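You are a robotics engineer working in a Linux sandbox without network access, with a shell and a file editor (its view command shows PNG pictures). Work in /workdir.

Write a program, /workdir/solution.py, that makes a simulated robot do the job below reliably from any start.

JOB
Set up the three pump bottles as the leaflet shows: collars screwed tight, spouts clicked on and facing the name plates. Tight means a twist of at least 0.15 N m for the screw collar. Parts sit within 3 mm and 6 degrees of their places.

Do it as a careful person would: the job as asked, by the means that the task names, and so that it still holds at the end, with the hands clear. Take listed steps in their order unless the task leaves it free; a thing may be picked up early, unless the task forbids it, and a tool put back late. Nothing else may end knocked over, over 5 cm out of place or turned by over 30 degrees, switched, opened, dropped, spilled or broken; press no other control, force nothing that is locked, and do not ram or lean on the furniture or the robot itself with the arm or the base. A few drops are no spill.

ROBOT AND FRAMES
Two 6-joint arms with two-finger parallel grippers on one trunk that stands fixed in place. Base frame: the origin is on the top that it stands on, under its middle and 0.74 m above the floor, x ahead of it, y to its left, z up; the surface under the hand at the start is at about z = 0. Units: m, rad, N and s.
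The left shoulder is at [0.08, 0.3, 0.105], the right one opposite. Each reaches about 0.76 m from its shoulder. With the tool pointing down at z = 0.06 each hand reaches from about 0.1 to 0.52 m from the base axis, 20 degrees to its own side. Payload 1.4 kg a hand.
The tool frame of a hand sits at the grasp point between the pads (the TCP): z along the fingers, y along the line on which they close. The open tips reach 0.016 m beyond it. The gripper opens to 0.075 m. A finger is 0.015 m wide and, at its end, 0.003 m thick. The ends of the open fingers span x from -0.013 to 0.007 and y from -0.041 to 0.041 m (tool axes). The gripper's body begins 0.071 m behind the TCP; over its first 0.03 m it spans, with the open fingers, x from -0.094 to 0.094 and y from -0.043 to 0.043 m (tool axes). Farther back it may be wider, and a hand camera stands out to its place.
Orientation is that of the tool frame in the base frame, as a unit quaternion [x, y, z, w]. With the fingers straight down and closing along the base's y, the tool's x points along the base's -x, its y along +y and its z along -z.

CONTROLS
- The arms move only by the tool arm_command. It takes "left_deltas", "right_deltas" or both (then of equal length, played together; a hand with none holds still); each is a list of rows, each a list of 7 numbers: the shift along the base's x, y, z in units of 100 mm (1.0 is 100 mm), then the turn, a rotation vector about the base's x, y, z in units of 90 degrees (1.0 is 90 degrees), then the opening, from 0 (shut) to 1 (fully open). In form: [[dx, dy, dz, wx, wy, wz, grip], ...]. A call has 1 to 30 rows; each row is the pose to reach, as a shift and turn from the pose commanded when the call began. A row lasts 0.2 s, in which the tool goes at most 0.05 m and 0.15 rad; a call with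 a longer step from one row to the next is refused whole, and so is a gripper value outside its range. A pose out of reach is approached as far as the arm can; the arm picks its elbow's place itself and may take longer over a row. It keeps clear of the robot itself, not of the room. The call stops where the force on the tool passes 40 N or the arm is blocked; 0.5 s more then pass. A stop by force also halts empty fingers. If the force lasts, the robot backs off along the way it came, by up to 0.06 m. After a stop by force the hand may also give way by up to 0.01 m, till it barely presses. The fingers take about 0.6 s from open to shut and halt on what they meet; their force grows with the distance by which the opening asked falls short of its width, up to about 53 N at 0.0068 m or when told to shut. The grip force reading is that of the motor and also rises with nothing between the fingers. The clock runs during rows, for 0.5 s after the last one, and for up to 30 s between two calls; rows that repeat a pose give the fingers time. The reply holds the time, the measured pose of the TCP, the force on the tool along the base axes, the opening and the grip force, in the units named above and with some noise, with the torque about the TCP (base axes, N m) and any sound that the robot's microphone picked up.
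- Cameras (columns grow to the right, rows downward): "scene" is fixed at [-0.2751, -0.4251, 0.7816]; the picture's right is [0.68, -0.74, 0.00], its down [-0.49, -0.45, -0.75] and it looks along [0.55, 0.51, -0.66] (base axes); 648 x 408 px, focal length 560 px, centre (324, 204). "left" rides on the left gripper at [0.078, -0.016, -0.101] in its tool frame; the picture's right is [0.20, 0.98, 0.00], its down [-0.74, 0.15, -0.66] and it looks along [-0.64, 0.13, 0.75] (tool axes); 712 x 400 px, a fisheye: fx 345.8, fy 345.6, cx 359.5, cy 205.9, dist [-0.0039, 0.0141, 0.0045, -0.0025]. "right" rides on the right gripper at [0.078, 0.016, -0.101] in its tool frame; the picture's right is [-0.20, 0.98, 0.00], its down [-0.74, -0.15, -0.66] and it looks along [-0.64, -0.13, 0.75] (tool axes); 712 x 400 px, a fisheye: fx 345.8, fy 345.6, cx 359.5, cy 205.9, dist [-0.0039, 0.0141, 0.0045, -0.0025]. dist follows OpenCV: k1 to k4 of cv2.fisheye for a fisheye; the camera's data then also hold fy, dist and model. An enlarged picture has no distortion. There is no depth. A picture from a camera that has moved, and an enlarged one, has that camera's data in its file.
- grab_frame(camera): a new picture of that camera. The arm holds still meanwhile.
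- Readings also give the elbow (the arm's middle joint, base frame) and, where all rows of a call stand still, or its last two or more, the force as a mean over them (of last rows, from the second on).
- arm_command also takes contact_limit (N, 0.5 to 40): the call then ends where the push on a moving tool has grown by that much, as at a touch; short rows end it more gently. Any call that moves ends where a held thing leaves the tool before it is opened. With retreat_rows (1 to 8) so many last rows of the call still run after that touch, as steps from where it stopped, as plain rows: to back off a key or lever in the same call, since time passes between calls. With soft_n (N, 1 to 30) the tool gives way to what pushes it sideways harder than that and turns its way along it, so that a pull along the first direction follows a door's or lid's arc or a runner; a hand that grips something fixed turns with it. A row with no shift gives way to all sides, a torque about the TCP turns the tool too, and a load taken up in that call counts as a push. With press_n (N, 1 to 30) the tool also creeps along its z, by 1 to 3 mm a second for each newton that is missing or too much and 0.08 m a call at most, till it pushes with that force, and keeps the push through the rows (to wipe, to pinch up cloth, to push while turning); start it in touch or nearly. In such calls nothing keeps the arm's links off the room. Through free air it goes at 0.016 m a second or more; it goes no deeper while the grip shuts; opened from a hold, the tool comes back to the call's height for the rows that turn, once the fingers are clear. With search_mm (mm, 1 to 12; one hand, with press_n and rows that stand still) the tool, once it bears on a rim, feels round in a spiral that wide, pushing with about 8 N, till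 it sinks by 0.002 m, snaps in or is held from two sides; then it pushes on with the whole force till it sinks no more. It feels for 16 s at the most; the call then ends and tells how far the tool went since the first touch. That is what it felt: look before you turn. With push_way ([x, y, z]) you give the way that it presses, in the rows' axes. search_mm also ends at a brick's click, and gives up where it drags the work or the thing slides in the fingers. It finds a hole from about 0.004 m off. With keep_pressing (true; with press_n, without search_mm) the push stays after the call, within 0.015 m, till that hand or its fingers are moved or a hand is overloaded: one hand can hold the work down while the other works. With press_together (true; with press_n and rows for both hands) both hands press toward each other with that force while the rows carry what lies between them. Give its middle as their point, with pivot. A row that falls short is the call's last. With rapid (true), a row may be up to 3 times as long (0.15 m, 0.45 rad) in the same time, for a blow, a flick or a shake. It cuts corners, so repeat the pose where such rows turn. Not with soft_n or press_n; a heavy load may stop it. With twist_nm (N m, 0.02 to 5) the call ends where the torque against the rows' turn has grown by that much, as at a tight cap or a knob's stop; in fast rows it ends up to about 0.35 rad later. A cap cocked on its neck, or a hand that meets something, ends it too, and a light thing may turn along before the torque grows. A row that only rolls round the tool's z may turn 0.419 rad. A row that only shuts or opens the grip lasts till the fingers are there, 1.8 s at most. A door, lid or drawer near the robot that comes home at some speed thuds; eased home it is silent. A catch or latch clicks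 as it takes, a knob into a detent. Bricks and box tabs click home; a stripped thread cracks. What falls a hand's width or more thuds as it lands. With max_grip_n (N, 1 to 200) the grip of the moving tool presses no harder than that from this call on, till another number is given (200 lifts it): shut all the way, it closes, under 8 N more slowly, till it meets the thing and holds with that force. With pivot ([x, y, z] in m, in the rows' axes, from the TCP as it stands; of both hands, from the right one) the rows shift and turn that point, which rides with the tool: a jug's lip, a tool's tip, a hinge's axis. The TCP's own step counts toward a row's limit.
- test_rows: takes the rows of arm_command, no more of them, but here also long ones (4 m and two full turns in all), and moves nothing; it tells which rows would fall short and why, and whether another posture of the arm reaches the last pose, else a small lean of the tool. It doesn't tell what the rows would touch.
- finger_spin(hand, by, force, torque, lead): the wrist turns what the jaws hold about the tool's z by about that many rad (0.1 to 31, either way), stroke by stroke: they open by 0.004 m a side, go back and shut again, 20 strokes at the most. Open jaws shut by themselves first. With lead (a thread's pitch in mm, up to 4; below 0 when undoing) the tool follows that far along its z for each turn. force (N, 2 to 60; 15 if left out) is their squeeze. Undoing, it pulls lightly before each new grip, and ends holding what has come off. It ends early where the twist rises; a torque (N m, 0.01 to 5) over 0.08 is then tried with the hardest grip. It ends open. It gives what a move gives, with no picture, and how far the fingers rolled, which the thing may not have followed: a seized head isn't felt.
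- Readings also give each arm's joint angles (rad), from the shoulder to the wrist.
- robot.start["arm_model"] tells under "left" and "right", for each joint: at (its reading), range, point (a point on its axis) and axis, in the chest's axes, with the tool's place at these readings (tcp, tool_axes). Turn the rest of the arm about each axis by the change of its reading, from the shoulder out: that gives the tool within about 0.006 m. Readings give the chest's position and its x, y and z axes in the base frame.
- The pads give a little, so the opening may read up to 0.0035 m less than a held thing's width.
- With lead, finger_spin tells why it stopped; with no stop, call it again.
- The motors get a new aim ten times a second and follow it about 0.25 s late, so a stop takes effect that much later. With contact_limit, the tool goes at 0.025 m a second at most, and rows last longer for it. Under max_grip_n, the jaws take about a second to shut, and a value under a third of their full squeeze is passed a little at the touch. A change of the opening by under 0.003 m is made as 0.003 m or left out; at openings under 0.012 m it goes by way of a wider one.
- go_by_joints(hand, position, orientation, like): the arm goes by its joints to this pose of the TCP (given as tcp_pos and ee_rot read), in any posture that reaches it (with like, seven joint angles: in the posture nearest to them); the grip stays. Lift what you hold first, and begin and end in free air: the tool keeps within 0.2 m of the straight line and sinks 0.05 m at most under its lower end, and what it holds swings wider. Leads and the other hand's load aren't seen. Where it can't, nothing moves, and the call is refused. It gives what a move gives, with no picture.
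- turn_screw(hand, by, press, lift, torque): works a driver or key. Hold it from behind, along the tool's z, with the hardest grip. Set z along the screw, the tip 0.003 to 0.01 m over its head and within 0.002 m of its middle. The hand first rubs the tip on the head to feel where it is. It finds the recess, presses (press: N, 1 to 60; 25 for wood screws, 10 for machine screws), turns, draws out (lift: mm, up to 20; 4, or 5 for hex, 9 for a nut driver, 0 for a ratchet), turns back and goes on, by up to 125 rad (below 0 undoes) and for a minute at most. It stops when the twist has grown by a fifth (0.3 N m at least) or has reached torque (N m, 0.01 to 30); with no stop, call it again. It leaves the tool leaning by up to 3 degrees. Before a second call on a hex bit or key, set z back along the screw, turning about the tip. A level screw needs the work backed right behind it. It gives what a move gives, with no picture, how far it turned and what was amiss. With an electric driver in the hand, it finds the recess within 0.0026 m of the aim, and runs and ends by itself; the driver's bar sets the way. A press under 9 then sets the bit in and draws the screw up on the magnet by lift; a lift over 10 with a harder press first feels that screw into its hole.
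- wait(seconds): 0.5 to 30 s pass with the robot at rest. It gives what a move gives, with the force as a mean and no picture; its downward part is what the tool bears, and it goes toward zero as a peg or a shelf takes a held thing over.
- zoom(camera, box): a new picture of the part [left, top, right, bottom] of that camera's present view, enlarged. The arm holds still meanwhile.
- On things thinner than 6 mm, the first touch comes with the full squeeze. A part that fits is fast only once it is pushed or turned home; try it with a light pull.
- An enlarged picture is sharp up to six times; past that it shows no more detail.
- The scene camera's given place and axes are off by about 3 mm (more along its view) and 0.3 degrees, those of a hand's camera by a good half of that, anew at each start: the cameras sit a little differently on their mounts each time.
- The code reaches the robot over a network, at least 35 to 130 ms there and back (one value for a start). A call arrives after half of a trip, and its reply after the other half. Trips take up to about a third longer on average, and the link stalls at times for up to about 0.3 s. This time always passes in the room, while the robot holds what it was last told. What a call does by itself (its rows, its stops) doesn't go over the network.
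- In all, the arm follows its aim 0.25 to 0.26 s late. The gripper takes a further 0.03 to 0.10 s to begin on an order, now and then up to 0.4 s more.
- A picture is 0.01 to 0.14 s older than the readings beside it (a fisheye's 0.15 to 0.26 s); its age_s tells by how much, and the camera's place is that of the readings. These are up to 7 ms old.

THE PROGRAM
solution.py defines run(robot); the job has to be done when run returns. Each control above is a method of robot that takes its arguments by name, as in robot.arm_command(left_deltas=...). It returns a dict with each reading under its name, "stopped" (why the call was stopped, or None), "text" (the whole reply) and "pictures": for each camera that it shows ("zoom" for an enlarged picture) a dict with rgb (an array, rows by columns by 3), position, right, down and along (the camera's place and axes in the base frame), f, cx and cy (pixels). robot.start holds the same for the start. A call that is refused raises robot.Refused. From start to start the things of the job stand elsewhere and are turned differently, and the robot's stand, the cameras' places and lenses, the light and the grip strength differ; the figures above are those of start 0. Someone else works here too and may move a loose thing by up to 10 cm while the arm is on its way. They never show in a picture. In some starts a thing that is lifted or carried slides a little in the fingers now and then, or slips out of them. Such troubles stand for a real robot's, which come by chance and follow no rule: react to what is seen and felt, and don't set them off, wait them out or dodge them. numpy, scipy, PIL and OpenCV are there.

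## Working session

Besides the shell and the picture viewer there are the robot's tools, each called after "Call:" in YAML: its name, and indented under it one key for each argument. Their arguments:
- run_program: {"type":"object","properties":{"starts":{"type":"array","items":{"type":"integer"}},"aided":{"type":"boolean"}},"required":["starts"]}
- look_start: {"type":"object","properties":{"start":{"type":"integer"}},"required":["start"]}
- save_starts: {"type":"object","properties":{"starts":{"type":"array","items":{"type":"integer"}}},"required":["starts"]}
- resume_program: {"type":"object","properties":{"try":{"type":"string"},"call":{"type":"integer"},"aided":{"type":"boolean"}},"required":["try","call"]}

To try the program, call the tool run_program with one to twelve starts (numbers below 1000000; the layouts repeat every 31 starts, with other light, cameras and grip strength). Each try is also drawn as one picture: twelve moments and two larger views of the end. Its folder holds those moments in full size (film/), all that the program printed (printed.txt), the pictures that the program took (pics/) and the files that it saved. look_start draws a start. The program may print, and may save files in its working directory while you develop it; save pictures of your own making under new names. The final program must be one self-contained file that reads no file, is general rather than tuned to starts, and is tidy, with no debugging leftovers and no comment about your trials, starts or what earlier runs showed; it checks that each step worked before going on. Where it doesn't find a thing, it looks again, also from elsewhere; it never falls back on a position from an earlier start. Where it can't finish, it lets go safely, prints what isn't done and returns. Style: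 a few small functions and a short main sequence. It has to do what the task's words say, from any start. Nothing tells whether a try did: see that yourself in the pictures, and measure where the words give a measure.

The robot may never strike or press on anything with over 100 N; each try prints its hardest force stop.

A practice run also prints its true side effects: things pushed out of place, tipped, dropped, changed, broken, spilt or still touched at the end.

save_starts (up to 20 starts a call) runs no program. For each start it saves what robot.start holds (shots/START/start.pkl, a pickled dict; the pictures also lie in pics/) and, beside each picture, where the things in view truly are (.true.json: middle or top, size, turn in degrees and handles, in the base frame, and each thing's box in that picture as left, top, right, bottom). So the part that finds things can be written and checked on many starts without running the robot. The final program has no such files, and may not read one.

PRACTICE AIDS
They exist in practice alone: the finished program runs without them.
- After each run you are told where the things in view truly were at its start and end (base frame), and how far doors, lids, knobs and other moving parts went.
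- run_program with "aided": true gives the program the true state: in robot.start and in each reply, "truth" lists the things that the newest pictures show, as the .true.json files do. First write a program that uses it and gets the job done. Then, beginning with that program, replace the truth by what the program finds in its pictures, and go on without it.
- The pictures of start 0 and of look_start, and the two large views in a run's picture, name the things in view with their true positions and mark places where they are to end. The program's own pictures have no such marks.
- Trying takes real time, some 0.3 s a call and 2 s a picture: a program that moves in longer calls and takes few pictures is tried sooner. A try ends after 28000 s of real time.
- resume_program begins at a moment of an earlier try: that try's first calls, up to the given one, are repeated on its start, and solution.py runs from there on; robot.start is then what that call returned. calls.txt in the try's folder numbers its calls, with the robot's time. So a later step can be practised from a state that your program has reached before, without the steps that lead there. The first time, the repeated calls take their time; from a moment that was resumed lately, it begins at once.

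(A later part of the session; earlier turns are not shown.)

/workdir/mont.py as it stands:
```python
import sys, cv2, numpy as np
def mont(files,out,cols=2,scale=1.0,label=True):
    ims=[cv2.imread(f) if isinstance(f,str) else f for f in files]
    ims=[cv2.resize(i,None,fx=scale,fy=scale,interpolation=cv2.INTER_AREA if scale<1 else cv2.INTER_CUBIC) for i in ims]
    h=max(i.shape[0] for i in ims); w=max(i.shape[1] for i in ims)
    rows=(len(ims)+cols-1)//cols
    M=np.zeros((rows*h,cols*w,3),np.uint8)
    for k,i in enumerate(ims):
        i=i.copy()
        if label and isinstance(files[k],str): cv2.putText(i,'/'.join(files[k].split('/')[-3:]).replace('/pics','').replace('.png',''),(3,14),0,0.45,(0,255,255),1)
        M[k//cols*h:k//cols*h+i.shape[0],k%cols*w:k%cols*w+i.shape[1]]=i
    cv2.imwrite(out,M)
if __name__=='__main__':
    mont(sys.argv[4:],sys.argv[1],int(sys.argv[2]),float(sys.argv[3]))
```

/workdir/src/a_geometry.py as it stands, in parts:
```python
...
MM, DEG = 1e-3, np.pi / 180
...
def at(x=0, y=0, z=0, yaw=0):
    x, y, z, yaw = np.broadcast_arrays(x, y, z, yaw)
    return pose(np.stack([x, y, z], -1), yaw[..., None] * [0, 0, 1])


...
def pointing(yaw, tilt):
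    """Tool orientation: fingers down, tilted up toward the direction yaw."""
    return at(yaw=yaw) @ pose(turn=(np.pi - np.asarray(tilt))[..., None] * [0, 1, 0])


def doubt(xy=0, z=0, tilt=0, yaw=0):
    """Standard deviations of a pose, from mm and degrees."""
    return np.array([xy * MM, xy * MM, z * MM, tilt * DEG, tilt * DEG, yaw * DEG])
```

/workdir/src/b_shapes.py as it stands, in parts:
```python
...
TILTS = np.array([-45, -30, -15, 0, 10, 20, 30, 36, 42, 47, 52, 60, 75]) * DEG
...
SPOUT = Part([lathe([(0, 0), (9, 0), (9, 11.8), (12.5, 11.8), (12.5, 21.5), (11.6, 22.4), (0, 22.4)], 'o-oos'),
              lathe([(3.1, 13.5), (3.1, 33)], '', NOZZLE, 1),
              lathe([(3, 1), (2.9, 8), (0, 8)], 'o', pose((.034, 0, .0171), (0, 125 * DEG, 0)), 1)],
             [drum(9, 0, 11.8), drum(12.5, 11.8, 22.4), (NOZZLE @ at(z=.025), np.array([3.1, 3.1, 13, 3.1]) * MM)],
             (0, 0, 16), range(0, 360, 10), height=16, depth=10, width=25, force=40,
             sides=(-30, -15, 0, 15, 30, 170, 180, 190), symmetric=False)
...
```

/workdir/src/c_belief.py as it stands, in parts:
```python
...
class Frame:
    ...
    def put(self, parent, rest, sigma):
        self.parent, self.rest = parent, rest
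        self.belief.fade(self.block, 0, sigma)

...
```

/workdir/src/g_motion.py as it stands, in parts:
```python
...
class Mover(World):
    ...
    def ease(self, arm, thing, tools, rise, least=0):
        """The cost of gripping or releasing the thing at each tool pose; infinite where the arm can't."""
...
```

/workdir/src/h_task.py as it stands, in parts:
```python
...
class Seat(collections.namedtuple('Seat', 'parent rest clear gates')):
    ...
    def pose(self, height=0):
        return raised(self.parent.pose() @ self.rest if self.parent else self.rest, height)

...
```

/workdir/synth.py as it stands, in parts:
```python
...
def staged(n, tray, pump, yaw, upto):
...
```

Call:
run_program:
  starts: [178,179,180,181,182,183,184,185,186,187,188,189]

```text
start 178: the program ran to its end; ended at 1374 s after 647 calls; force stops 0; side effects: none; picture: runs/057_start178/film.png
truly, at the start (base frame, m): blue square bottle middle [0.207, -0.067, 0.052], turned 124.0 degrees; white pump middle [0.458, 0.307, 0.072], turned 78.0 degrees; blue name plate middle [0.382, 0.25, 0.024], turned -102.0 degrees; cream square bottle middle [0.346, -0.205, 0.052], turned 51.0 degrees; white pump middle [0.397, 0.32, 0.072], turned 78.0 degrees; cream name plate middle [0.322, 0.263, 0.024], turned -102.0 degrees; red square bottle middle [0.122, -0.061, 0.052], turned 128.0 degrees; white pump middle [0.337, 0.333, 0.072], turned 78.0 degrees; red name plate middle [0.443, 0.237, 0.024], turned -102.0 degrees; screw collar middle [0.152, 0.192, 0.008], turned 39.0 degrees; pump spout middle [0.252, 0.112, 0.011], turned 9.0 degrees; screw collar middle [0.444, 0.126, 0.008], turned 28.0 degrees; pump spout middle [0.287, -0.094, 0.011], turned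 75.0 degrees; screw collar middle [0.133, 0.076, 0.008], turned 53.0 degrees; pump spout middle [0.443, 0.037, 0.011], turned -79.0 degrees; drying rack middle [0.388, 0.279, 0.049], turned 78.0 degrees
truly, at the end (base frame, m): blue square bottle middle [0.354, 0.135, 0.06], turned 178.0 degrees; white pump middle [0.354, -0.015, 0.086], turned 42.0 degrees; blue name plate middle [0.382, 0.25, 0.024], turned -102.0 degrees; cream square bottle middle [0.354, 0.06, 0.06], turned 178.0 degrees; white pump middle [0.355, 0.06, 0.086], turned 59.0 degrees; cream name plate middle [0.322, 0.264, 0.024], turned -102.0 degrees; red square bottle middle [0.354, -0.015, 0.06], turned -2.0 degrees; white pump middle [0.355, 0.135, 0.086], turned 27.0 degrees; red name plate middle [0.443, 0.237, 0.024], turned -102.0 degrees; screw collar middle [0.354, 0.135, 0.109], turned 16.0 degrees; pump spout middle [0.34, -0.014, 0.149], turned -91.0 degrees; screw collar middle [0.354, -0.015, 0.109], turned -2.0 degrees; pump spout middle [0.34, 0.135, 0.149], turned -90.0 degrees; screw collar middle [0.354, 0.06, 0.109], turned 63.0 degrees; pump spout middle [0.443, 0.037, 0.011], turned -79.0 degrees; large hair roller middle [0.235, 0.545, 0.031], turned 90.0 degrees
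Trouble: the collar is not where it was
Trouble: the spout is out of reach
Trouble: the spout is out of reach
Trouble: the spout is out of reach
Trouble: the spout is out of reach
Trouble: the spout is out of reach
Trouble: the spout is out of reach
Trouble: the spout is out of reach
Trouble: the spout is out of reach
Giving up: the spout is out of reach
Not done: spout (cream), name plate (blue), name plate (cream), name plate (red), turning the spout (cream)

start 179: the program ran to its end; ended at 1646 s after 872 calls; force stops 0; side effects: none; picture: runs/057_start179/film.png
truly, at the start (base frame, m): blue square bottle middle [0.274, -0.248, 0.052], turned -99.0 degrees; white pump middle [0.446, 0.221, 0.072], turned 96.0 degrees; blue name plate middle [0.391, 0.143, 0.024], turned -84.0 degrees; cream square bottle middle [0.438, -0.209, 0.052], turned 171.0 degrees; white pump middle [0.384, 0.214, 0.072], turned 96.0 degrees; cream name plate middle [0.329, 0.136, 0.024], turned -84.0 degrees; red square bottle middle [0.448, -0.32, 0.052], turned -97.0 degrees; white pump middle [0.322, 0.208, 0.072], turned 96.0 degrees; red name plate middle [0.453, 0.149, 0.024], turned -84.0 degrees; screw collar middle [0.163, 0.176, 0.008], turned -26.0 degrees; pump spout middle [0.241, 0.172, 0.011], turned 101.0 degrees; screw collar middle [0.201, -0.115, 0.008], turned 157.0 degrees; pump spout middle [0.467, 0.013, 0.011], turned -123.0 degrees; screw collar middle [0.236, 0.058, 0.008], turned 26.0 degrees; pump spout middle [0.139, -0.113, 0.011], turned 148.0 degrees; medium hair roller middle [0.363, 0.311, 0.031], turned 90.0 degrees
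truly, at the end (base frame, m): blue square bottle middle [0.354, 0.035, 0.06], turned -92.0 degrees; white pump middle [0.355, -0.116, 0.086], turned 106.0 degrees; blue name plate middle [0.303, 0.034, 0.038], turned -90.0 degrees; cream square bottle middle [0.354, -0.04, 0.06], turned -92.0 degrees; white pump middle [0.354, -0.04, 0.086], turned 44.0 degrees; cream name plate middle [0.303, -0.039, 0.038], turned -89.0 degrees; red square bottle middle [0.354, -0.115, 0.06], turned -88.0 degrees; white pump middle [0.354, 0.035, 0.086], turned 42.0 degrees; red name plate middle [0.303, -0.116, 0.038], turned -90.0 degrees; screw collar middle [0.354, 0.035, 0.109], turned -65.0 degrees; pump spout middle [0.339, 0.034, 0.149], turned -89.0 degrees; screw collar middle [0.354, -0.115, 0.109], turned 148.0 degrees; pump spout middle [0.34, -0.039, 0.149], turned -91.0 degrees; screw collar middle [0.354, -0.04, 0.109], turned 4.0 degrees; pump spout middle [0.34, -0.115, 0.149], turned -92.0 degrees; large hair roller middle [0.235, 0.445, 0.031], turned 90.0 degrees
Trouble: no hold on the pump
Trouble: the spout does not sit right
The three pump bottles are set up.

start 180: the program ran to its end; ended at 1528 s after 800 calls; force stops 0; side effects: none; picture: runs/057_start180/film.png
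truly, at the start (base frame, m): blue square bottle middle [0.423, -0.294, 0.052], turned -103.0 degrees; white pump middle [0.431, -0.131, 0.072], turned 76.0 degrees; blue name plate middle [0.353, -0.186, 0.024], turned -104.0 degrees; cream square bottle middle [0.409, -0.561, 0.052], turned -21.0 degrees; white pump middle [0.371, -0.116, 0.072], turned 76.0 degrees; cream name plate middle [0.293, -0.171, 0.024], turned -104.0 degrees; red square bottle middle [0.012, -0.567, 0.052], turned -167.0 degrees; red name plate middle [0.413, -0.201, 0.024], turned -104.0 degrees; pump spout middle [0.227, -0.61, 0.011], turned -99.0 degrees; screw collar middle [0.201, -0.418, 0.008], turned -108.0 degrees; pump spout middle [0.316, -0.571, 0.011], turned 7.0 degrees; screw collar middle [0.196, -0.298, 0.008], turned 77.0 degrees; pump spout middle [0.348, -0.638, 0.011], turned 87.0 degrees; roller heater middle [0.285, 0.28, 0.045], turned -90.0 degrees; leaflet middle [0.584, 0.28, 0.133], turned -90.0 degrees; bottle caddy middle [0.29, -0.39, 0.017], turned -90.0 degrees
truly, at the end (base frame, m): blue square bottle middle [0.304, -0.315, 0.06], turned -92.0 degrees; white pump middle [0.304, -0.465, 0.086], turned 53.0 degrees; blue name plate middle [0.253, -0.315, 0.038], turned -89.0 degrees; cream square bottle middle [0.304, -0.39, 0.06], turned -92.0 degrees; white pump middle [0.303, -0.39, 0.086], turned 11.0 degrees; cream name plate middle [0.253, -0.391, 0.038], turned -89.0 degrees; red square bottle middle [0.304, -0.465, 0.06], turned -92.0 degrees; white pump middle [0.304, -0.315, 0.086], turned 58.0 degrees; red name plate middle [0.253, -0.464, 0.038], turned -91.0 degrees; screw collar middle [0.304, -0.39, 0.109], turned 112.0 degrees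; pump spout middle [0.289, -0.39, 0.149], turned -90.0 degrees; screw collar middle [0.304, -0.465, 0.109], turned -179.0 degrees; pump spout middle [0.289, -0.315, 0.149], turned -89.0 degrees; screw collar middle [0.304, -0.315, 0.109], turned -28.0 degrees; pump spout middle [0.29, -0.465, 0.149], turned -91.0 degrees; clear lid middle [0.3, 0.53, 0.049], turned 0.0 degrees
Trouble: the name plate leans
The three pump bottles are set up.

start 181: the program ran to its end; ended at 1507 s after 787 calls; force stops 0; side effects: none; picture: runs/057_start181/film.png
truly, at the start (base frame, m): blue square bottle middle [0.164, -0.193, 0.052], turned 41.0 degrees; white pump middle [0.458, 0.238, 0.072], turned 96.0 degrees; blue name plate middle [0.409, 0.157, 0.024], turned -79.0 degrees; cream square bottle middle [0.436, -0.268, 0.052], turned -175.0 degrees; white pump middle [0.396, 0.228, 0.072], turned 101.0 degrees; cream name plate middle [0.348, 0.146, 0.024], turned -79.0 degrees; red square bottle middle [0.244, -0.298, 0.052], turned 83.0 degrees; white pump middle [0.336, 0.216, 0.072], turned 101.0 degrees; red name plate middle [0.47, 0.169, 0.024], turned -79.0 degrees; screw collar middle [0.172, 0.137, 0.008], turned -46.0 degrees; pump spout middle [0.451, -0.145, 0.011], turned 26.0 degrees; screw collar middle [0.222, -0.022, 0.008], turned -22.0 degrees; pump spout middle [0.089, 0.123, 0.011], turned 58.0 degrees; screw collar middle [0.432, 0.073, 0.008], turned -163.0 degrees; pump spout middle [0.191, 0.052, 0.011], turned 24.0 degrees; medium hair roller middle [0.363, 0.311, 0.031], turned 90.0 degrees
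truly, at the end (base frame, m): blue square bottle middle [0.354, 0.035, 0.06], turned -2.0 degrees; white pump middle [0.354, -0.115, 0.086], turned 52.0 degrees; blue name plate middle [0.303, 0.036, 0.038], turned -90.0 degrees; cream square bottle middle [0.354, -0.04, 0.06], turned -92.0 degrees; white pump middle [0.354, -0.041, 0.086], turned 53.0 degrees; cream name plate middle [0.303, -0.04, 0.038], turned -90.0 degrees; red square bottle middle [0.354, -0.115, 0.06], turned 88.0 degrees; white pump middle [0.354, 0.034, 0.086], turned 90.0 degrees; red name plate middle [0.304, -0.114, 0.038], turned -90.0 degrees; screw collar middle [0.354, 0.035, 0.109], turned -50.0 degrees; pump spout middle [0.34, -0.041, 0.149], turned -90.0 degrees; screw collar middle [0.354, -0.115, 0.109], turned 5.0 degrees; pump spout middle [0.339, 0.034, 0.149], turned -90.0 degrees; screw collar middle [0.354, -0.04, 0.109], turned 156.0 degrees; pump spout middle [0.34, -0.115, 0.149], turned -92.0 degrees; large hair roller middle [0.235, 0.445, 0.031], turned 90.0 degrees
Trouble: the collar is not where it was
Trouble: the name plate leans
The three pump bottles are set up.

start 182: the program ran to its end; ended at 1405 s after 762 calls; force stops 0; side effects: none; picture: runs/057_start182/film.png
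truly, at the start (base frame, m): blue square bottle middle [0.224, -0.159, 0.052], turned 41.0 degrees; white pump middle [0.49, 0.337, 0.072], turned 83.0 degrees; blue name plate middle [0.42, 0.273, 0.024], turned -97.0 degrees; cream square bottle middle [0.416, -0.127, 0.052], turned 172.0 degrees; white pump middle [0.429, 0.345, 0.072], turned 83.0 degrees; cream name plate middle [0.358, 0.281, 0.024], turned -97.0 degrees; red square bottle middle [0.131, 0.009, 0.052], turned 119.0 degrees; white pump middle [0.367, 0.353, 0.072], turned 83.0 degrees; red name plate middle [0.481, 0.266, 0.024], turned -97.0 degrees; screw collar middle [0.263, 0.223, 0.008], turned 90.0 degrees; pump spout middle [0.246, 0.328, 0.011], turned 12.0 degrees; screw collar middle [0.47, -0.024, 0.008], turned 44.0 degrees; pump spout middle [0.221, -0.048, 0.011], turned -152.0 degrees; screw collar middle [0.228, 0.074, 0.008], turned -8.0 degrees; pump spout middle [0.126, -0.094, 0.011], turned -156.0 degrees; drying rack middle [0.423, 0.303, 0.049], turned 83.0 degrees
truly, at the end (base frame, m): blue square bottle middle [0.354, 0.135, 0.06], turned -2.0 degrees; white pump middle [0.354, -0.016, 0.086], turned 42.0 degrees; blue name plate middle [0.304, 0.136, 0.038], turned -90.0 degrees; cream square bottle middle [0.354, 0.06, 0.06], turned -92.0 degrees; white pump middle [0.354, 0.06, 0.086], turned 44.0 degrees; cream name plate middle [0.303, 0.061, 0.038], turned -90.0 degrees; red square bottle middle [0.354, -0.015, 0.06], turned 88.0 degrees; white pump middle [0.354, 0.134, 0.086], turned 40.0 degrees; red name plate middle [0.302, -0.014, 0.038], turned -90.0 degrees; screw collar middle [0.354, 0.135, 0.109], turned 46.0 degrees; pump spout middle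 [0.34, 0.134, 0.149], turned -90.0 degrees; screw collar middle [0.354, -0.015, 0.109], turned 36.0 degrees; pump spout middle [0.34, 0.06, 0.149], turned -89.0 degrees; screw collar middle [0.354, 0.06, 0.109], turned 16.0 degrees; pump spout middle [0.339, -0.016, 0.149], turned -89.0 degrees; large hair roller middle [0.235, 0.545, 0.031], turned 90.0 degrees
Trouble: the name plate leans
The three pump bottles are set up.

start 183: the program ran to its end; ended at 1561 s after 816 calls; force stops 0; side effects: none; picture: runs/057_start183/film.png
truly, at the start (base frame, m): blue square bottle middle [0.229, -0.161, 0.052], turned -72.0 degrees; white pump middle [0.434, 0.149, 0.072], turned 95.0 degrees; blue name plate middle [0.379, 0.071, 0.024], turned -85.0 degrees; cream square bottle middle [0.442, -0.126, 0.052], turned -36.0 degrees; white pump middle [0.373, 0.143, 0.072], turned 95.0 degrees; cream name plate middle [0.317, 0.065, 0.024], turned -85.0 degrees; red square bottle middle [0.274, -0.372, 0.052], turned 16.0 degrees; white pump middle [0.311, 0.137, 0.072], turned 95.0 degrees; red name plate middle [0.441, 0.077, 0.024], turned -85.0 degrees; screw collar middle [0.087, 0.063, 0.008], turned 92.0 degrees; pump spout middle [0.223, 0.017, 0.011], turned 57.0 degrees; screw collar middle [0.173, 0.236, 0.008], turned 72.0 degrees; pump spout middle [0.199, -0.237, 0.011], turned 69.0 degrees; screw collar middle [0.146, 0.052, 0.008], turned 165.0 degrees; pump spout middle [0.436, -0.454, 0.011], turned -1.0 degrees; small hair roller middle [0.363, 0.278, 0.031], turned 90.0 degrees
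truly, at the end (base frame, m): blue square bottle middle [0.354, -0.066, 0.06], turned -90.0 degrees; white pump middle [0.355, -0.14, 0.086], turned 105.0 degrees; blue name plate middle [0.303, -0.066, 0.038], turned -90.0 degrees; cream square bottle middle [0.354, -0.14, 0.06], turned 2.0 degrees; white pump middle [0.354, -0.066, 0.086], turned 115.0 degrees; cream name plate middle [0.303, -0.141, 0.038], turned -90.0 degrees; red square bottle middle [0.354, -0.215, 0.06], turned -2.0 degrees; white pump middle [0.354, -0.215, 0.086], turned 73.0 degrees; red name plate middle [0.303, -0.214, 0.038], turned -89.0 degrees; screw collar middle [0.354, -0.14, 0.109], turned 94.0 degrees; pump spout middle [0.34, -0.215, 0.149], turned -89.0 degrees; screw collar middle [0.354, -0.066, 0.109], turned 55.0 degrees; pump spout middle [0.34, -0.14, 0.149], turned -87.0 degrees; screw collar middle [0.354, -0.215, 0.109], turned 109.0 degrees; pump spout middle [0.34, -0.066, 0.149], turned -91.0 degrees; toy duck middle [0.21, -0.62, 0.021], turned -60.0 degrees
The three pump bottles are set up.

start 184: the program ran to its end; ended at 1547 s after 793 calls; force stops 0; side effects: none; picture: runs/057_start184/film.png
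truly, at the start (base frame, m): blue square bottle middle [0.102, -0.029, 0.052], turned -19.0 degrees; white pump middle [0.464, 0.241, 0.072], turned 99.0 degrees; blue name plate middle [0.414, 0.16, 0.024], turned -81.0 degrees; cream square bottle middle [0.163, -0.178, 0.052], turned 117.0 degrees; white pump middle [0.402, 0.231, 0.072], turned 99.0 degrees; cream name plate middle [0.352, 0.15, 0.024], turned -81.0 degrees; red square bottle middle [0.213, -0.334, 0.052], turned -139.0 degrees; white pump middle [0.341, 0.221, 0.072], turned 99.0 degrees; red name plate middle [0.475, 0.17, 0.024], turned -81.0 degrees; screw collar middle [0.15, 0.149, 0.008], turned 130.0 degrees; pump spout middle [0.209, 0.033, 0.011], turned 81.0 degrees; screw collar middle [0.459, 0.057, 0.008], turned 87.0 degrees; pump spout middle [0.261, 0.195, 0.011], turned -64.0 degrees; screw collar middle [0.18, -0.056, 0.008], turned -160.0 degrees; pump spout middle [0.419, -0.231, 0.011], turned 149.0 degrees; medium hair roller middle [0.363, 0.311, 0.031], turned 90.0 degrees
truly, at the end (base frame, m): blue square bottle middle [0.354, 0.035, 0.06], turned -92.0 degrees; white pump middle [0.354, -0.115, 0.086], turned 44.0 degrees; blue name plate middle [0.303, 0.036, 0.038], turned -90.0 degrees; cream square bottle middle [0.354, -0.04, 0.06], turned 88.0 degrees; white pump middle [0.354, -0.04, 0.086], turned 40.0 degrees; cream name plate middle [0.303, -0.041, 0.038], turned -91.0 degrees; red square bottle middle [0.354, -0.115, 0.06], turned -92.0 degrees; white pump middle [0.354, 0.035, 0.086], turned 24.0 degrees; red name plate middle [0.303, -0.114, 0.038], turned -89.0 degrees; screw collar middle [0.354, 0.035, 0.109], turned 136.0 degrees; pump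 spout middle [0.34, -0.115, 0.149], turned -89.0 degrees; screw collar middle [0.354, -0.04, 0.109], turned 34.0 degrees; pump spout middle [0.339, 0.035, 0.149], turned -89.0 degrees; screw collar middle [0.354, -0.115, 0.109], turned -167.0 degrees; pump spout middle [0.34, -0.04, 0.149], turned -89.0 degrees; toy duck middle [0.21, -0.52, 0.021], turned -60.0 degrees
Trouble: the collar is not where it was
Trouble: the name plate leans
Trouble: the name plate leans
The three pump bottles are set up.

start 185: the program ran to its end; ended at 1449 s after 728 calls; force stops 0; side effects: none; picture: runs/057_start185/film.png
truly, at the start (base frame, m): blue square bottle middle [0.303, -0.199, 0.052], turned 155.0 degrees; white pump middle [0.39, 0.352, 0.072], turned 92.0 degrees; blue name plate middle [0.33, 0.278, 0.024], turned -88.0 degrees; cream square bottle middle [0.427, -0.131, 0.052], turned -127.0 degrees; white pump middle [0.328, 0.35, 0.072], turned 92.0 degrees; cream name plate middle [0.268, 0.276, 0.024], turned -88.0 degrees; red square bottle middle [0.181, -0.116, 0.052], turned -159.0 degrees; white pump middle [0.266, 0.348, 0.072], turned 92.0 degrees; red name plate middle [0.392, 0.28, 0.024], turned -88.0 degrees; screw collar middle [0.154, 0.245, 0.008], turned 162.0 degrees; pump spout middle [0.138, 0.025, 0.011], turned 62.0 degrees; screw collar middle [0.236, 0.118, 0.008], turned -8.0 degrees; pump spout middle [0.436, 0.006, 0.011], turned 107.0 degrees; screw collar middle [0.168, 0.175, 0.008], turned -4.0 degrees; pump spout middle [0.141, 0.123, 0.011], turned 104.0 degrees; drying rack middle [0.329, 0.307, 0.049], turned 92.0 degrees
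truly, at the end (base frame, m): blue square bottle middle [0.354, 0.135, 0.06], turned 88.0 degrees; white pump middle [0.354, -0.015, 0.086], turned 54.0 degrees; blue name plate middle [0.303, 0.134, 0.038], turned -90.0 degrees; cream square bottle middle [0.354, 0.06, 0.06], turned -92.0 degrees; white pump middle [0.354, 0.06, 0.086], turned 26.0 degrees; cream name plate middle [0.303, 0.061, 0.038], turned -90.0 degrees; red square bottle middle [0.354, -0.015, 0.06], turned 178.0 degrees; white pump middle [0.355, 0.135, 0.086], turned 51.0 degrees; red name plate middle [0.303, -0.014, 0.038], turned -90.0 degrees; screw collar middle [0.354, -0.015, 0.109], turned -149.0 degrees; pump spout middle [0.34, -0.016, 0.149], turned -89.0 degrees; screw collar middle [0.354, 0.06, 0.109], turned -57.0 degrees; pump spout middle [0.34, 0.06, 0.149], turned -91.0 degrees; screw collar middle [0.354, 0.135, 0.109], turned 3.0 degrees; pump spout middle [0.34, 0.135, 0.149], turned -91.0 degrees; large hair roller middle [0.235, 0.545, 0.031], turned 90.0 degrees
Trouble: the spout is not where it was
The three pump bottles are set up.

start 186: the simulator could not run this start; take another

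start 187: the program ran to its end; ended at 1376 s after 702 calls; force stops 0; side effects: none; picture: runs/057_start187/film.png
truly, at the start (base frame, m): blue square bottle middle [0.356, -0.273, 0.052], turned -65.0 degrees; white pump middle [0.434, 0.213, 0.072], turned 93.0 degrees; blue name plate middle [0.376, 0.137, 0.024], turned -87.0 degrees; cream square bottle middle [0.454, -0.113, 0.052], turned -112.0 degrees; white pump middle [0.372, 0.209, 0.072], turned 93.0 degrees; cream name plate middle [0.314, 0.134, 0.024], turned -87.0 degrees; red square bottle middle [0.092, 0.069, 0.052], turned 59.0 degrees; white pump middle [0.31, 0.205, 0.072], turned 93.0 degrees; red name plate middle [0.438, 0.141, 0.024], turned -87.0 degrees; screw collar middle [0.203, 0.203, 0.008], turned 89.0 degrees; pump spout middle [0.198, 0.068, 0.011], turned 45.0 degrees; screw collar middle [0.208, -0.101, 0.008], turned -85.0 degrees; pump spout middle [0.282, -0.218, 0.011], turned 24.0 degrees; screw collar middle [0.506, 0.224, 0.008], turned -135.0 degrees; pump spout middle [0.159, -0.021, 0.011], turned -133.0 degrees; medium hair roller middle [0.363, 0.311, 0.031], turned 90.0 degrees
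truly, at the end (base frame, m): blue square bottle middle [0.354, 0.035, 0.06], turned -2.0 degrees; white pump middle [0.354, -0.115, 0.086], turned 16.0 degrees; blue name plate middle [0.303, 0.036, 0.038], turned -91.0 degrees; cream square bottle middle [0.354, -0.04, 0.06], turned -2.0 degrees; white pump middle [0.354, -0.04, 0.086], turned 83.0 degrees; cream name plate middle [0.303, -0.04, 0.038], turned -89.0 degrees; red square bottle middle [0.354, -0.115, 0.06], turned -2.0 degrees; white pump middle [0.354, 0.035, 0.086], turned 74.0 degrees; red name plate middle [0.303, -0.114, 0.038], turned -91.0 degrees; screw collar middle [0.354, 0.035, 0.109], turned 113.0 degrees; pump spout middle [0.339, 0.035, 0.149], turned -89.0 degrees; screw collar middle [0.354, -0.115, 0.109], turned -93.0 degrees; pump spout middle [0.34, -0.115, 0.149], turned -90.0 degrees; screw collar middle [0.354, -0.04, 0.109], turned 38.0 degrees; pump spout middle [0.339, -0.04, 0.149], turned -89.0 degrees; toy duck middle [0.21, -0.52, 0.021], turned -60.0 degrees
The three pump bottles are set up.

start 188: the program ran to its end; ended at 1512 s after 818 calls; force stops 0; side effects: none; picture: runs/057_start188/film.png
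truly, at the start (base frame, m): blue square bottle middle [0.101, -0.109, 0.052], turned -127.0 degrees; white pump middle [0.468, 0.215, 0.072], turned 91.0 degrees; blue name plate middle [0.407, 0.142, 0.024], turned -89.0 degrees; cream square bottle middle [0.457, -0.285, 0.052], turned -145.0 degrees; white pump middle [0.406, 0.214, 0.072], turned 91.0 degrees; cream name plate middle [0.345, 0.141, 0.024], turned -89.0 degrees; red square bottle middle [0.326, -0.197, 0.052], turned -2.0 degrees; white pump middle [0.344, 0.213, 0.072], turned 91.0 degrees; red name plate middle [0.469, 0.143, 0.024], turned -89.0 degrees; screw collar middle [0.171, -0.062, 0.008], turned 71.0 degrees; pump spout middle [0.185, 0.169, 0.011], turned 122.0 degrees; screw collar middle [0.465, 0.062, 0.008], turned 137.0 degrees; pump spout middle [0.486, -0.014, 0.011], turned 165.0 degrees; screw collar middle [0.269, 0.132, 0.008], turned 31.0 degrees; pump spout middle [0.496, -0.101, 0.011], turned -46.0 degrees; medium hair roller middle [0.363, 0.311, 0.031], turned 90.0 degrees
truly, at the end (base frame, m): blue square bottle middle [0.354, 0.035, 0.06], turned -92.0 degrees; white pump middle [0.354, -0.116, 0.086], turned 42.0 degrees; blue name plate middle [0.303, 0.034, 0.038], turned -91.0 degrees; cream square bottle middle [0.354, -0.04, 0.06], turned -92.0 degrees; white pump middle [0.354, -0.04, 0.086], turned 26.0 degrees; cream name plate middle [0.303, -0.041, 0.038], turned -91.0 degrees; red square bottle middle [0.354, -0.115, 0.06], turned -2.0 degrees; white pump middle [0.354, 0.035, 0.086], turned 41.0 degrees; red name plate middle [0.302, -0.115, 0.038], turned -90.0 degrees; screw collar middle [0.354, -0.115, 0.109], turned 45.0 degrees;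 pump spout middle [0.339, 0.035, 0.149], turned -90.0 degrees; screw collar middle [0.354, -0.04, 0.109], turned 114.0 degrees; pump spout middle [0.34, -0.04, 0.149], turned -89.0 degrees; screw collar middle [0.354, 0.035, 0.109], turned 24.0 degrees; pump spout middle [0.34, -0.116, 0.149], turned -90.0 degrees; large hair roller middle [0.235, 0.445, 0.031], turned 90.0 degrees
Trouble: arm_command was refused: row 1 steps farther than a row can; nothing moved
Trouble: the name plate leans
The three pump bottles are set up.

start 189: the program ran to its end; ended at 1655 s after 829 calls; force stops 0; side effects: none; picture: runs/057_start189/film.png
truly, at the start (base frame, m): blue square bottle middle [0.403, -0.308, 0.052], turned -173.0 degrees; white pump middle [0.447, 0.108, 0.072], turned 95.0 degrees; blue name plate middle [0.391, 0.031, 0.024], turned -85.0 degrees; cream square bottle middle [0.448, -0.205, 0.052], turned 34.0 degrees; white pump middle [0.385, 0.103, 0.072], turned 95.0 degrees; cream name plate middle [0.329, 0.026, 0.024], turned -85.0 degrees; red square bottle middle [0.263, -0.406, 0.052], turned 90.0 degrees; white pump middle [0.323, 0.098, 0.072], turned 95.0 degrees; red name plate middle [0.453, 0.037, 0.024], turned -85.0 degrees; screw collar middle [0.226, -0.006, 0.008], turned 1.0 degrees; pump spout middle [0.079, 0.128, 0.011], turned -174.0 degrees; screw collar middle [0.253, 0.084, 0.008], turned 37.0 degrees; pump spout middle [0.21, -0.183, 0.011], turned -170.0 degrees; screw collar middle [0.158, -0.006, 0.008], turned 158.0 degrees; pump spout middle [0.15, -0.189, 0.011], turned 13.0 degrees; small hair roller middle [0.363, 0.278, 0.031], turned 90.0 degrees
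truly, at the end (base frame, m): blue square bottle middle [0.354, -0.066, 0.06], turned -90.0 degrees; white pump middle [0.354, -0.065, 0.086], turned 81.0 degrees; blue name plate middle [0.303, -0.066, 0.038], turned -90.0 degrees; cream square bottle middle [0.354, -0.14, 0.06], turned -2.0 degrees; white pump middle [0.354, -0.14, 0.086], turned 25.0 degrees; cream name plate middle [0.303, -0.141, 0.038], turned -90.0 degrees; red square bottle middle [0.354, -0.215, 0.06], turned 178.0 degrees; white pump middle [0.354, -0.215, 0.086], turned 57.0 degrees; red name plate middle [0.303, -0.214, 0.038], turned -88.0 degrees; screw collar middle [0.354, -0.14, 0.109], turned -51.0 degrees; pump spout middle [0.34, -0.14, 0.149], turned -89.0 degrees; screw collar middle [0.354, -0.066, 0.109], turned 15.0 degrees; pump spout middle [0.339, -0.065, 0.149], turned -91.0 degrees; screw collar middle [0.354, -0.215, 0.109], turned 78.0 degrees; pump spout middle [0.34, -0.215, 0.149], turned -89.0 degrees; toy duck middle [0.21, -0.62, 0.021], turned -60.0 degrees
Trouble: the spout is not where it was
Trouble: arm_command was refused: row 1 steps farther than a row can; nothing moved
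Trouble: the spout is not where it was
Trouble: arm_command was refused: row 1 steps farther than a row can; nothing moved
Trouble: the name plate leans
The three pump bottles are set up.
```

View /workdir/runs/057_start178/film.png

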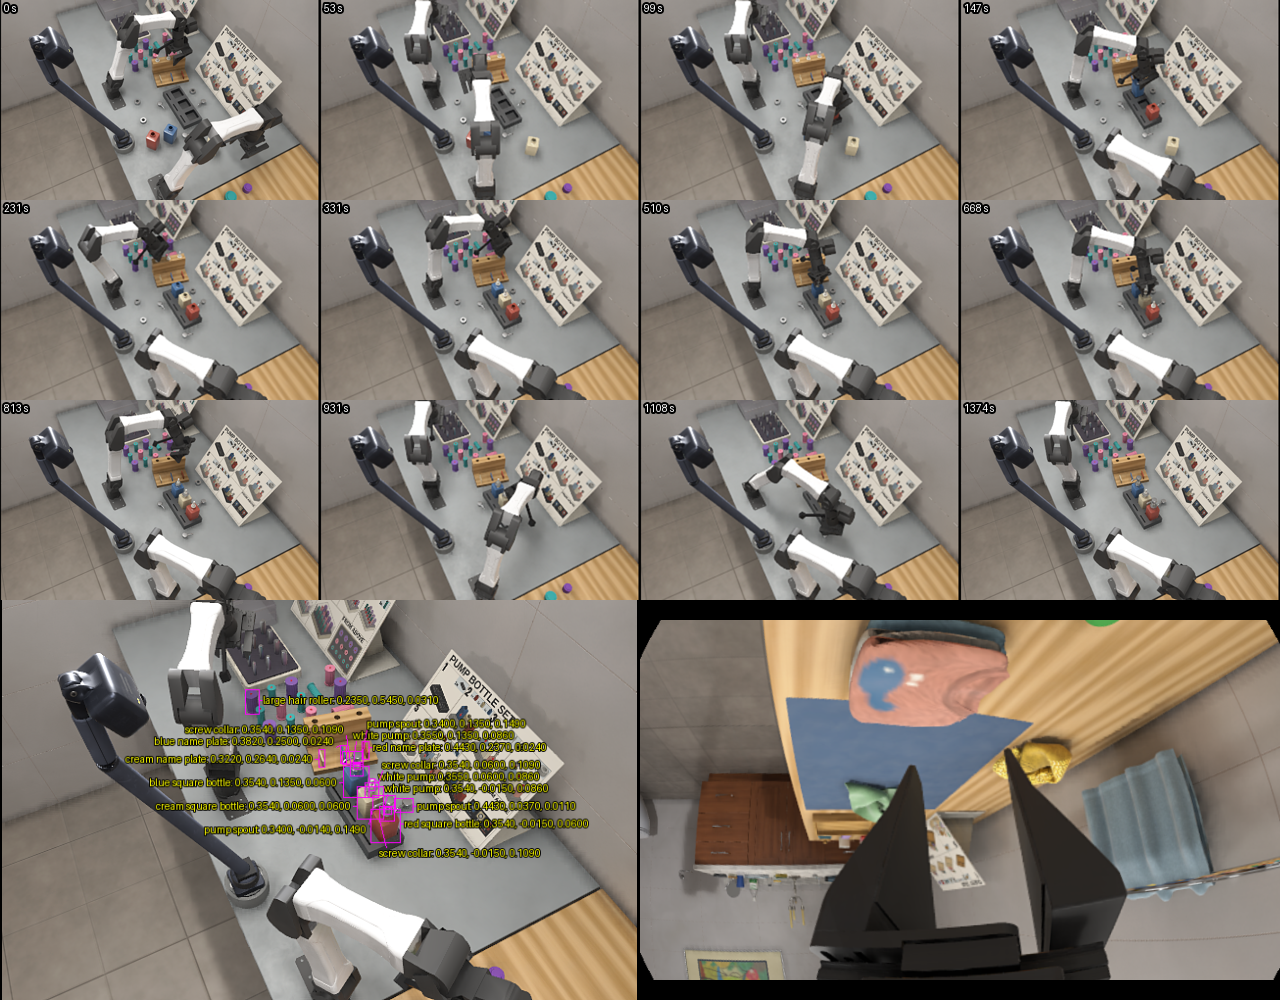

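```bash
cd /workdir; cat synth.py; for s in 188 189; do grep -n -i -B4 -A2 'refus' runs/057_start$s/calls.txt | cut -c1-260; done; cat src/e_arm.py | sed -n 1,158p
```

```text
from lib import *
class R:
    Refused = RuntimeError
    def __init__(s, st): s.start = st
def world(n):
    w = Job(R(start(n))); th = truth(n)
    def get(k): return [t for t in th if k in t['name']]
    def P(t, dyaw=0): return at(t['centre'][0], t['centre'][1], 0, (t['yaw'] + dyaw) * DEG)
    return w, get, P
def staged(n, tray, pump, yaw, upto):
    w = Job(R(start(n))); s = doubt(.1)
    w.home = at(*tray); w.tray.put(None, w.home, s)
    w.rack.put(None, at(*pump, 0, yaw * DEG) @ at(0, -.0424), s)
    w.leaflet.put(None, w.home @ at(.19), s)
    for things in w.kinds[:upto]:
        for t, c in zip(things, POCKETS):
            seat = w.seat(t.shape, c); t.put(seat.parent, seat.rest, s); w.seated[t.shape, c] = t
    return w
def dissect(w, arm, thing, tool, rise):
    q = arm.joints_for(raised(tool, np.array([0, .2, .5, 1]) * max(rise, BACK)))
    crowd, gap, berth = w.crowding(arm, q, thing.shape.gape, w.obstacles(arm, thing), .006)
    m = np.minimum(q - arm.range[:, 0], arm.range[:, 1] - q)
    return f"q {(q[0]/DEG).round()} margin {(m.min(1)/DEG).round()} j{m.min(0).argmin()} gap {(gap/MM).round()} berth {(berth/MM).round()} cost {w.ease(arm, thing, tool[None], rise)[0]:.1f}"
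# ---------------------------------------------------------------- an arm

JOINTS = [0, 1, 3, 4, 5, 6]
FRICTION, SCATTER = np.array([.36, .75, .85, .75, .63, .6]) * DEG, .16 * DEG
STIFFNESS = np.array([80, 80, 80, 10, 10, 10])
# Spread of the joints' offsets, sag and play, of the arm's foot and of the tool's mount.
ARM_ERRORS = np.r_[np.array([1, 1, 1, 4, 1.5, 1.5]) * DEG, np.array([0, .3, .3, .8, 1.2, .5]),
                   np.array([.25, .1, .08, .08, .15, .15]) * DEG, doubt(6, 6, .9, 1.5), doubt(1.5, 1.5, .3, .5)]
OPEN, LEAST_BEND = .075, 29 * DEG
WOBBLE = doubt(.5, .5, .12, .12)


def finger_balls():
    table, balls = np.array(FINGER), []
    for z in 13, 8, 2, -5, -13, -23, -35, -48, -62:
        back, outer, inner = (np.interp(z, table[:, 0], table[:, k]) for k in (1, 2, 3))
        r = max(2.5, (outer - inner) / 2)
        balls += [(x, (outer + inner) / 2, z, r) for x in np.linspace(6.5 - r, back + r, int((6.5 - back) / (r + 2)) + 1)]
    return np.array(balls + [(-80, 14, -72, 16)]) * MM


def hand_balls(side):
    body = [(x, y, -92, 20) for x in (-76, -46, -16) for y in (-26, 0, 26)] + [(-44, 0, z, 35) for z in (-120, -150)]
    body += [(x, 0, -76, 14) for x in (-76, -58, -40)]
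    stalk = [(x, -side * (x + 20) * .16, -126, 13) for x in (0, 20, 40, 60)]
    return np.array(body + stalk + [(82, -16 * side, -112, 21)]) * MM


class Arm:
    """Kinematics with the estimated errors.  q are joint readings; each method takes stacks, too."""

    def __init__(self, belief, start, name):
        self.belief, self.name, self.side = belief, name, 1 if name == 'left' else -1
        model, chest = start['arm_model'][name], np.array(start['chest position'])
        self.zero, self.range, axes, points = (np.array(model[k])[JOINTS] for k in ('at', 'range', 'axis', 'point'))
        self.axes, self.points, self.range[2, 0] = unit(axes), points + chest, LEAST_BEND
        self.screws = np.zeros((6, 4, 4))
        self.screws[:, :3, :3] = np.cross(np.eye(3), self.axes[:, None])
        self.screws[:, :3, 3] = -np.cross(self.axes, self.points)
        self.tool = pose(model['tcp'] + chest, Rotation.from_matrix(np.transpose(model['tool_axes'])).as_rotvec())
        self.straight = np.r_[0, self.zero[1:3], np.pi - self.zero[1:3].sum(), np.pi / 2, 0]
        self.shifts = self.jacobian(self.zero).T * [1, 1, 1, 0, 0, 0]
        self.errors, self.wobble = belief.add(ARM_ERRORS), belief.add(WOBBLE)
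        self.q = self.command = self.zero
        self.held, self.opening, self.adrift, self.refused = None, OPEN, True, np.zeros((0, 6))
        self.fingers = [Thing(belief, 'finger', Shape([finger_edges(s)], []), self) for s in (1, -1)]
        self.read(start)
        self.camera = Frame(belief, self, inv(self.read_pose) @ camera_pose(start['pictures'][name]), doubt(1.5, 1.5, .2, .2))
        foot, shoulder, elbow, wrist, motor, _ = self.points
        bend = elbow + [.06, 0, .06]
        self.limbs = [np.vstack([np.c_[np.linspace(a, b, n), np.full(n, r)] for a, b, n, r in limb]) for limb in (
            [(foot * [1, 1, .5], shoulder, 2, .05)], [(shoulder, elbow, 7, .042)],
            [(elbow, bend, 2, .06), (bend, wrist, 6, .042)], [(wrist, motor, 3, .04)])]
        self.hand, self.finger = hand_balls(self.side), finger_balls()

    def links(self, q):
        angle = (q - self.zero)[..., None, None]
        turns = np.eye(4) + np.sin(angle) * self.screws + (1 - np.cos(angle)) * (self.screws @ self.screws)
        return list(itertools.accumulate(np.moveaxis(turns, -3, 0), np.matmul))

    def fk(self, q):
        return self.links(q)[-1] @ self.tool

    def jacobian(self, q):
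        """Rows: the tool's shift and turn in the base frame.  Columns: joints."""
        links = np.stack(self.links(q), -3)
        axes = (links[..., :3, :3] @ self.axes[..., None])[..., 0]
        lever = (links[..., 5:, :, :] @ self.tool)[..., :3, 3] - apply(links, self.points[:, None])[..., 0, :]
        return np.concatenate([np.cross(axes, lever), axes], -1).swapaxes(-1, -2)

    def ik(self, T):
        """Closed form: the last two axes meet, and the three before them are parallel."""
        links = self.links(self.straight)
        home, sign = links[-1] @ self.tool, np.sign(self.axes[[0, 4, 5], [2, 0, 2]])
        _, shoulder, elbow, wrist, motor, _ = [apply(link, p[None])[0] - self.points[0] for link, p in zip(links, self.points)]
        centre = np.r_[wrist[:2], motor[2]] + self.points[0]
        target = apply(T @ inv(home), centre[None])[..., 0, :] - self.points[0]
        swing = np.arctan2(target[..., 1], target[..., 0])
        R = (at(yaw=-swing) @ T @ inv(home))[..., :3, :3]
        pitch, roll = np.arctan2(R[..., 0, 2], R[..., 2, 2]), np.arctan2(R[..., 1, 0], R[..., 1, 1])
        shoulder, upper, fore = (v[0] + 1j * v[2] for v in (shoulder, elbow - shoulder, wrist - elbow))
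        span = norm(target[..., :2], axis=-1) + 1j * (target[..., 2] + (wrist[2] - motor[2]) * np.exp(-1j * pitch)) - shoulder
        cos = (abs(span) ** 2 + abs(upper) ** 2 - abs(fore) ** 2) / (2 * abs(span) * abs(upper))
        reached = abs(upper) * span / abs(span) * np.exp(1j * np.arccos(cos.clip(-1, 1)))
        first, second = np.angle(upper / reached), np.angle(fore / (span - reached))
        q = np.stack([sign[0] * swing, first, second - first, pitch - second,
                      -sign[1] * np.arcsin(R[..., 1, 2].clip(-1, 1)), sign[2] * roll], -1)
        return self.straight + q

    def levers(self, q):
        """The lever of the hand's weight about each joint."""
        J, T = self.jacobian(q), self.fk(q)
        return J[..., 2, :] + (J[..., 3:, :] * np.cross(T[..., :3, :3] @ [-.04, 0, -.12], [0, 0, 1])[..., None]).sum(-2)

    def friction(self, q):
        """The lag at which each joint breaks free, which grows with its load."""
        loaded = [0, 0, 0, .55, .63, 0] + [0, 3.2, 0, 6, 12, 0] * abs(self.levers(q))
        return (loaded * DEG).clip(FRICTION, [1.5, 2.2, 1, 1.2, 1.5, 1] * FRICTION)

    def true_links(self, q, lag, X=None):
        X = self.belief.x if X is None else X
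        offset, sag, play, base, tool = np.split(X[..., self.errors], 5, -1)
        base = base - offset @ self.shifts
        error = offset + .1 * sag * self.levers(q) + play * np.tanh(lag / FRICTION)
        links = [moved(base) @ link for link in self.links(q + error)]
        return links[:4] + [links[5] @ self.tool @ moved(tool + X[..., self.wobble])]

    def pose(self, X=None):
        return self.true_links(self.q, self.command - self.q, X)[-1]

    def joints_for(self, T, lag=0):
        """The readings at which the tool truly is at T."""
        aim = T
        for _ in range(3):
            q = self.ik(aim).clip(*self.range.T)
            aim = T @ inv(self.true_links(q, lag)[-1]) @ self.fk(q)
        return self.ik(aim)

    def give(self, q, push=0):
        """How far the soft joints give way under their load, and when the tool pushes down that hard."""
        weight = 2 if self.held and self.held.shape is BOTTLE else .4
        return (weight - push) * self.jacobian(q)[..., 2, :] / STIFFNESS

    def lags(self, path):
        """How far the command must run ahead of each posture on the path, against the joints' friction."""
        frictions = self.friction(path)
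        anchor, ways = path[0], [((self.command - self.q - self.give(self.q)) / frictions[0]).clip(-1, 1)]
        for q in path[1:]:
            turning = abs(q - anchor) > .12 * DEG
            ways.append(np.where(turning, np.sign(q - anchor), ways[-1]))
            anchor = np.where(turning, q, anchor)
        return ways * frictions

    def strides(self, path):
        """The length of each piece of the path, as a share of the most that one row may do."""
        T = self.fk(path)
        steps = twist(inv(T[:-1]) @ T[1:])
        return np.maximum(norm(steps[:, :3], axis=1) / .05, norm(steps[:, 3:], axis=1) / .15)

    def margin(self, q):
        return np.minimum(q - self.range[:, 0], self.range[:, 1] - q).min(-1)

    def balls(self, q, width, extra=()):
        """The arm as spheres [x, y, z, radius]."""
        fingers = [(self.finger + [0, width / 2, 0, 0]) * [1, side, 1, 1] for side in (1, -1)]
        groups = zip(self.true_links(q, 0), self.limbs + [np.vstack([self.hand, *fingers, *extra])])
        return np.concatenate([placed(link, balls) for link, balls in groups], -2)

    def read(self, reply):
        self.read_pose = pose(reply[self.name + '_tcp_pos'], Rotation.from_quat(reply[self.name + '_ee_rot']).as_rotvec())
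        q = self.ik(self.read_pose)
        keep = np.exp(-norm(q - self.q) / .6)
        self.belief.fade(self.wobble, keep, WOBBLE * np.sqrt(1 - keep ** 2))
        self.q, self.width = q, reply[self.name + '_grip_width']
        for finger, side in zip(self.fingers, (1, -1)):
            finger.put(self, at(y=side * self.width / 2), [.1 * MM, .6 * MM, .1 * MM, 0, 0, 0])
```

```bash
cd /workdir && cat lib.py | head -20; cat > s30.py <<'PY'
from synth import *
import sys, time
tray = eval(sys.argv[1]); n = {0.06: 23, -.04: 24, -.14: 28}[tray]
w = staged(n, (.34, tray), (.397, tray + .26), -12, 4)
t = w.spouts[1]; del w.seated[SPOUT, 'cream']
sides = np.array([-30, -15, 0, 15, 30, 170, 180, 190, -45, 45, 150, 210, 135, 225, -55, 55, 125, 235])
G = SPOUT.centre @ at(yaw=sides * DEG) @ pointing(0, TILTS[:, None]) @ at(z=-.01)
t0 = time.time()
for x in .43, .443, .46, .49:
  for y in -.11, -.02, .06:
    row = ''
    for yaw in range(0, 360, 15):
        t.put(None, at(x, tray + y, 0, yaw * DEG) @ at(-.0145), doubt(.1))
        c = np.array([w.ease(a, t, t.pose() @ G, SPOUT.rise) for a in w.arms]).min((0, 1))
        ok = np.flatnonzero(np.isfinite(c))
        row += 'X' if not len(ok) else '.' if ok[0] < 8 else 'a' if ok[0] < 12 else 'b' if ok[0] < 14 else 'c'
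    print(tray, x, y, row, sep='\t', flush=True)
print(time.time() - t0)
PY
nproc; for t in 0.06 -.04 -.14; do timeout 400 python3 s30.py $t > /tmp/s30_$t.txt 2>&1 & done; wait; cat /tmp/s30_*.txt
```

```text
import pickle,sys,time,json,glob,os
from mont import mont
PARTS=os.environ.get('PARTS','a_geometry b_shapes c_belief d_vision e_arm f_world g_motion h_task i_job').split()
for n in PARTS: exec(compile(open(f'/workdir/src/{n}.py').read(),f'/workdir/src/{n}.py','exec'))
np.set_printoptions(precision=2,suppress=True,linewidth=170)
def start(s): return pickle.load(open(f'/workdir/shots/{s}/start.pkl','rb'))
def truth(s):
    th={}
    for f in sorted(glob.glob(f'/workdir/shots/{s}/pics/*.true.json')):
        for t in json.load(open(f))['things']: th[(t['name'],tuple(t['centre']))]=t
    return list(th.values())
def dots(I,uv,col=(0,255,0),scale=1):
    for u in (uv+.5)*scale-.5: cv2.circle(I,tuple(int(x) for x in (u*8).round().clip(-1e5,1e5)),7,col,-1,cv2.LINE_AA,3)
2
-0.04	0.43	-0.11	...........a............
-0.04	0.43	-0.02	...........abca.........
-0.04	0.43	0.06	c..........aaa.........a
-0.04	0.443	-0.11	...........a............
-0.04	0.443	-0.02	...........abba.........
-0.04	0.443	0.06	............aba.........
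-0.04	0.46	-0.11	........................
-0.04	0.46	-0.02	aa..........aba.........
-0.04	0.46	0.06	.a..........aba.........
-0.04	0.49	-0.11	........................
-0.04	0.49	-0.02	.a...........aa.........
-0.04	0.49	0.06	.a.........a............
68.2208104133606
-0.14	0.43	-0.11	...........a............
-0.14	0.43	-0.02	....a......aa.ba........
-0.14	0.43	0.06	.c..........abba........
-0.14	0.443	-0.11	...........a............
-0.14	0.443	-0.02	............a...........
-0.14	0.443	0.06	.a..........abba........
-0.14	0.46	-0.11	........................
-0.14	0.46	-0.02	.a..........aba.........
-0.14	0.46	0.06	.aa.........a.a.........
-0.14	0.49	-0.11	........................
-0.14	0.49	-0.02	.a...........aa.........
-0.14	0.49	0.06	.a..........aaa.........
64.99323868751526
0.06	0.43	-0.11	........................
0.06	0.43	-0.02	..........acba..........
0.06	0.43	0.06	a..........aba.........c
0.06	0.443	-0.11	...........a............
0.06	0.443	-0.02	..........aaba..........
0.06	0.443	0.06	a..........aa...........
0.06	0.46	-0.11	...........a............
0.06	0.46	-0.02	a.........acbaa.......ac
0.06	0.46	0.06	a..........aa...........
0.06	0.49	-0.11	......................a.
0.06	0.49	-0.02	a..........a...........a
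0.06	0.49	0.06	...........a............
68.32737517356873
```

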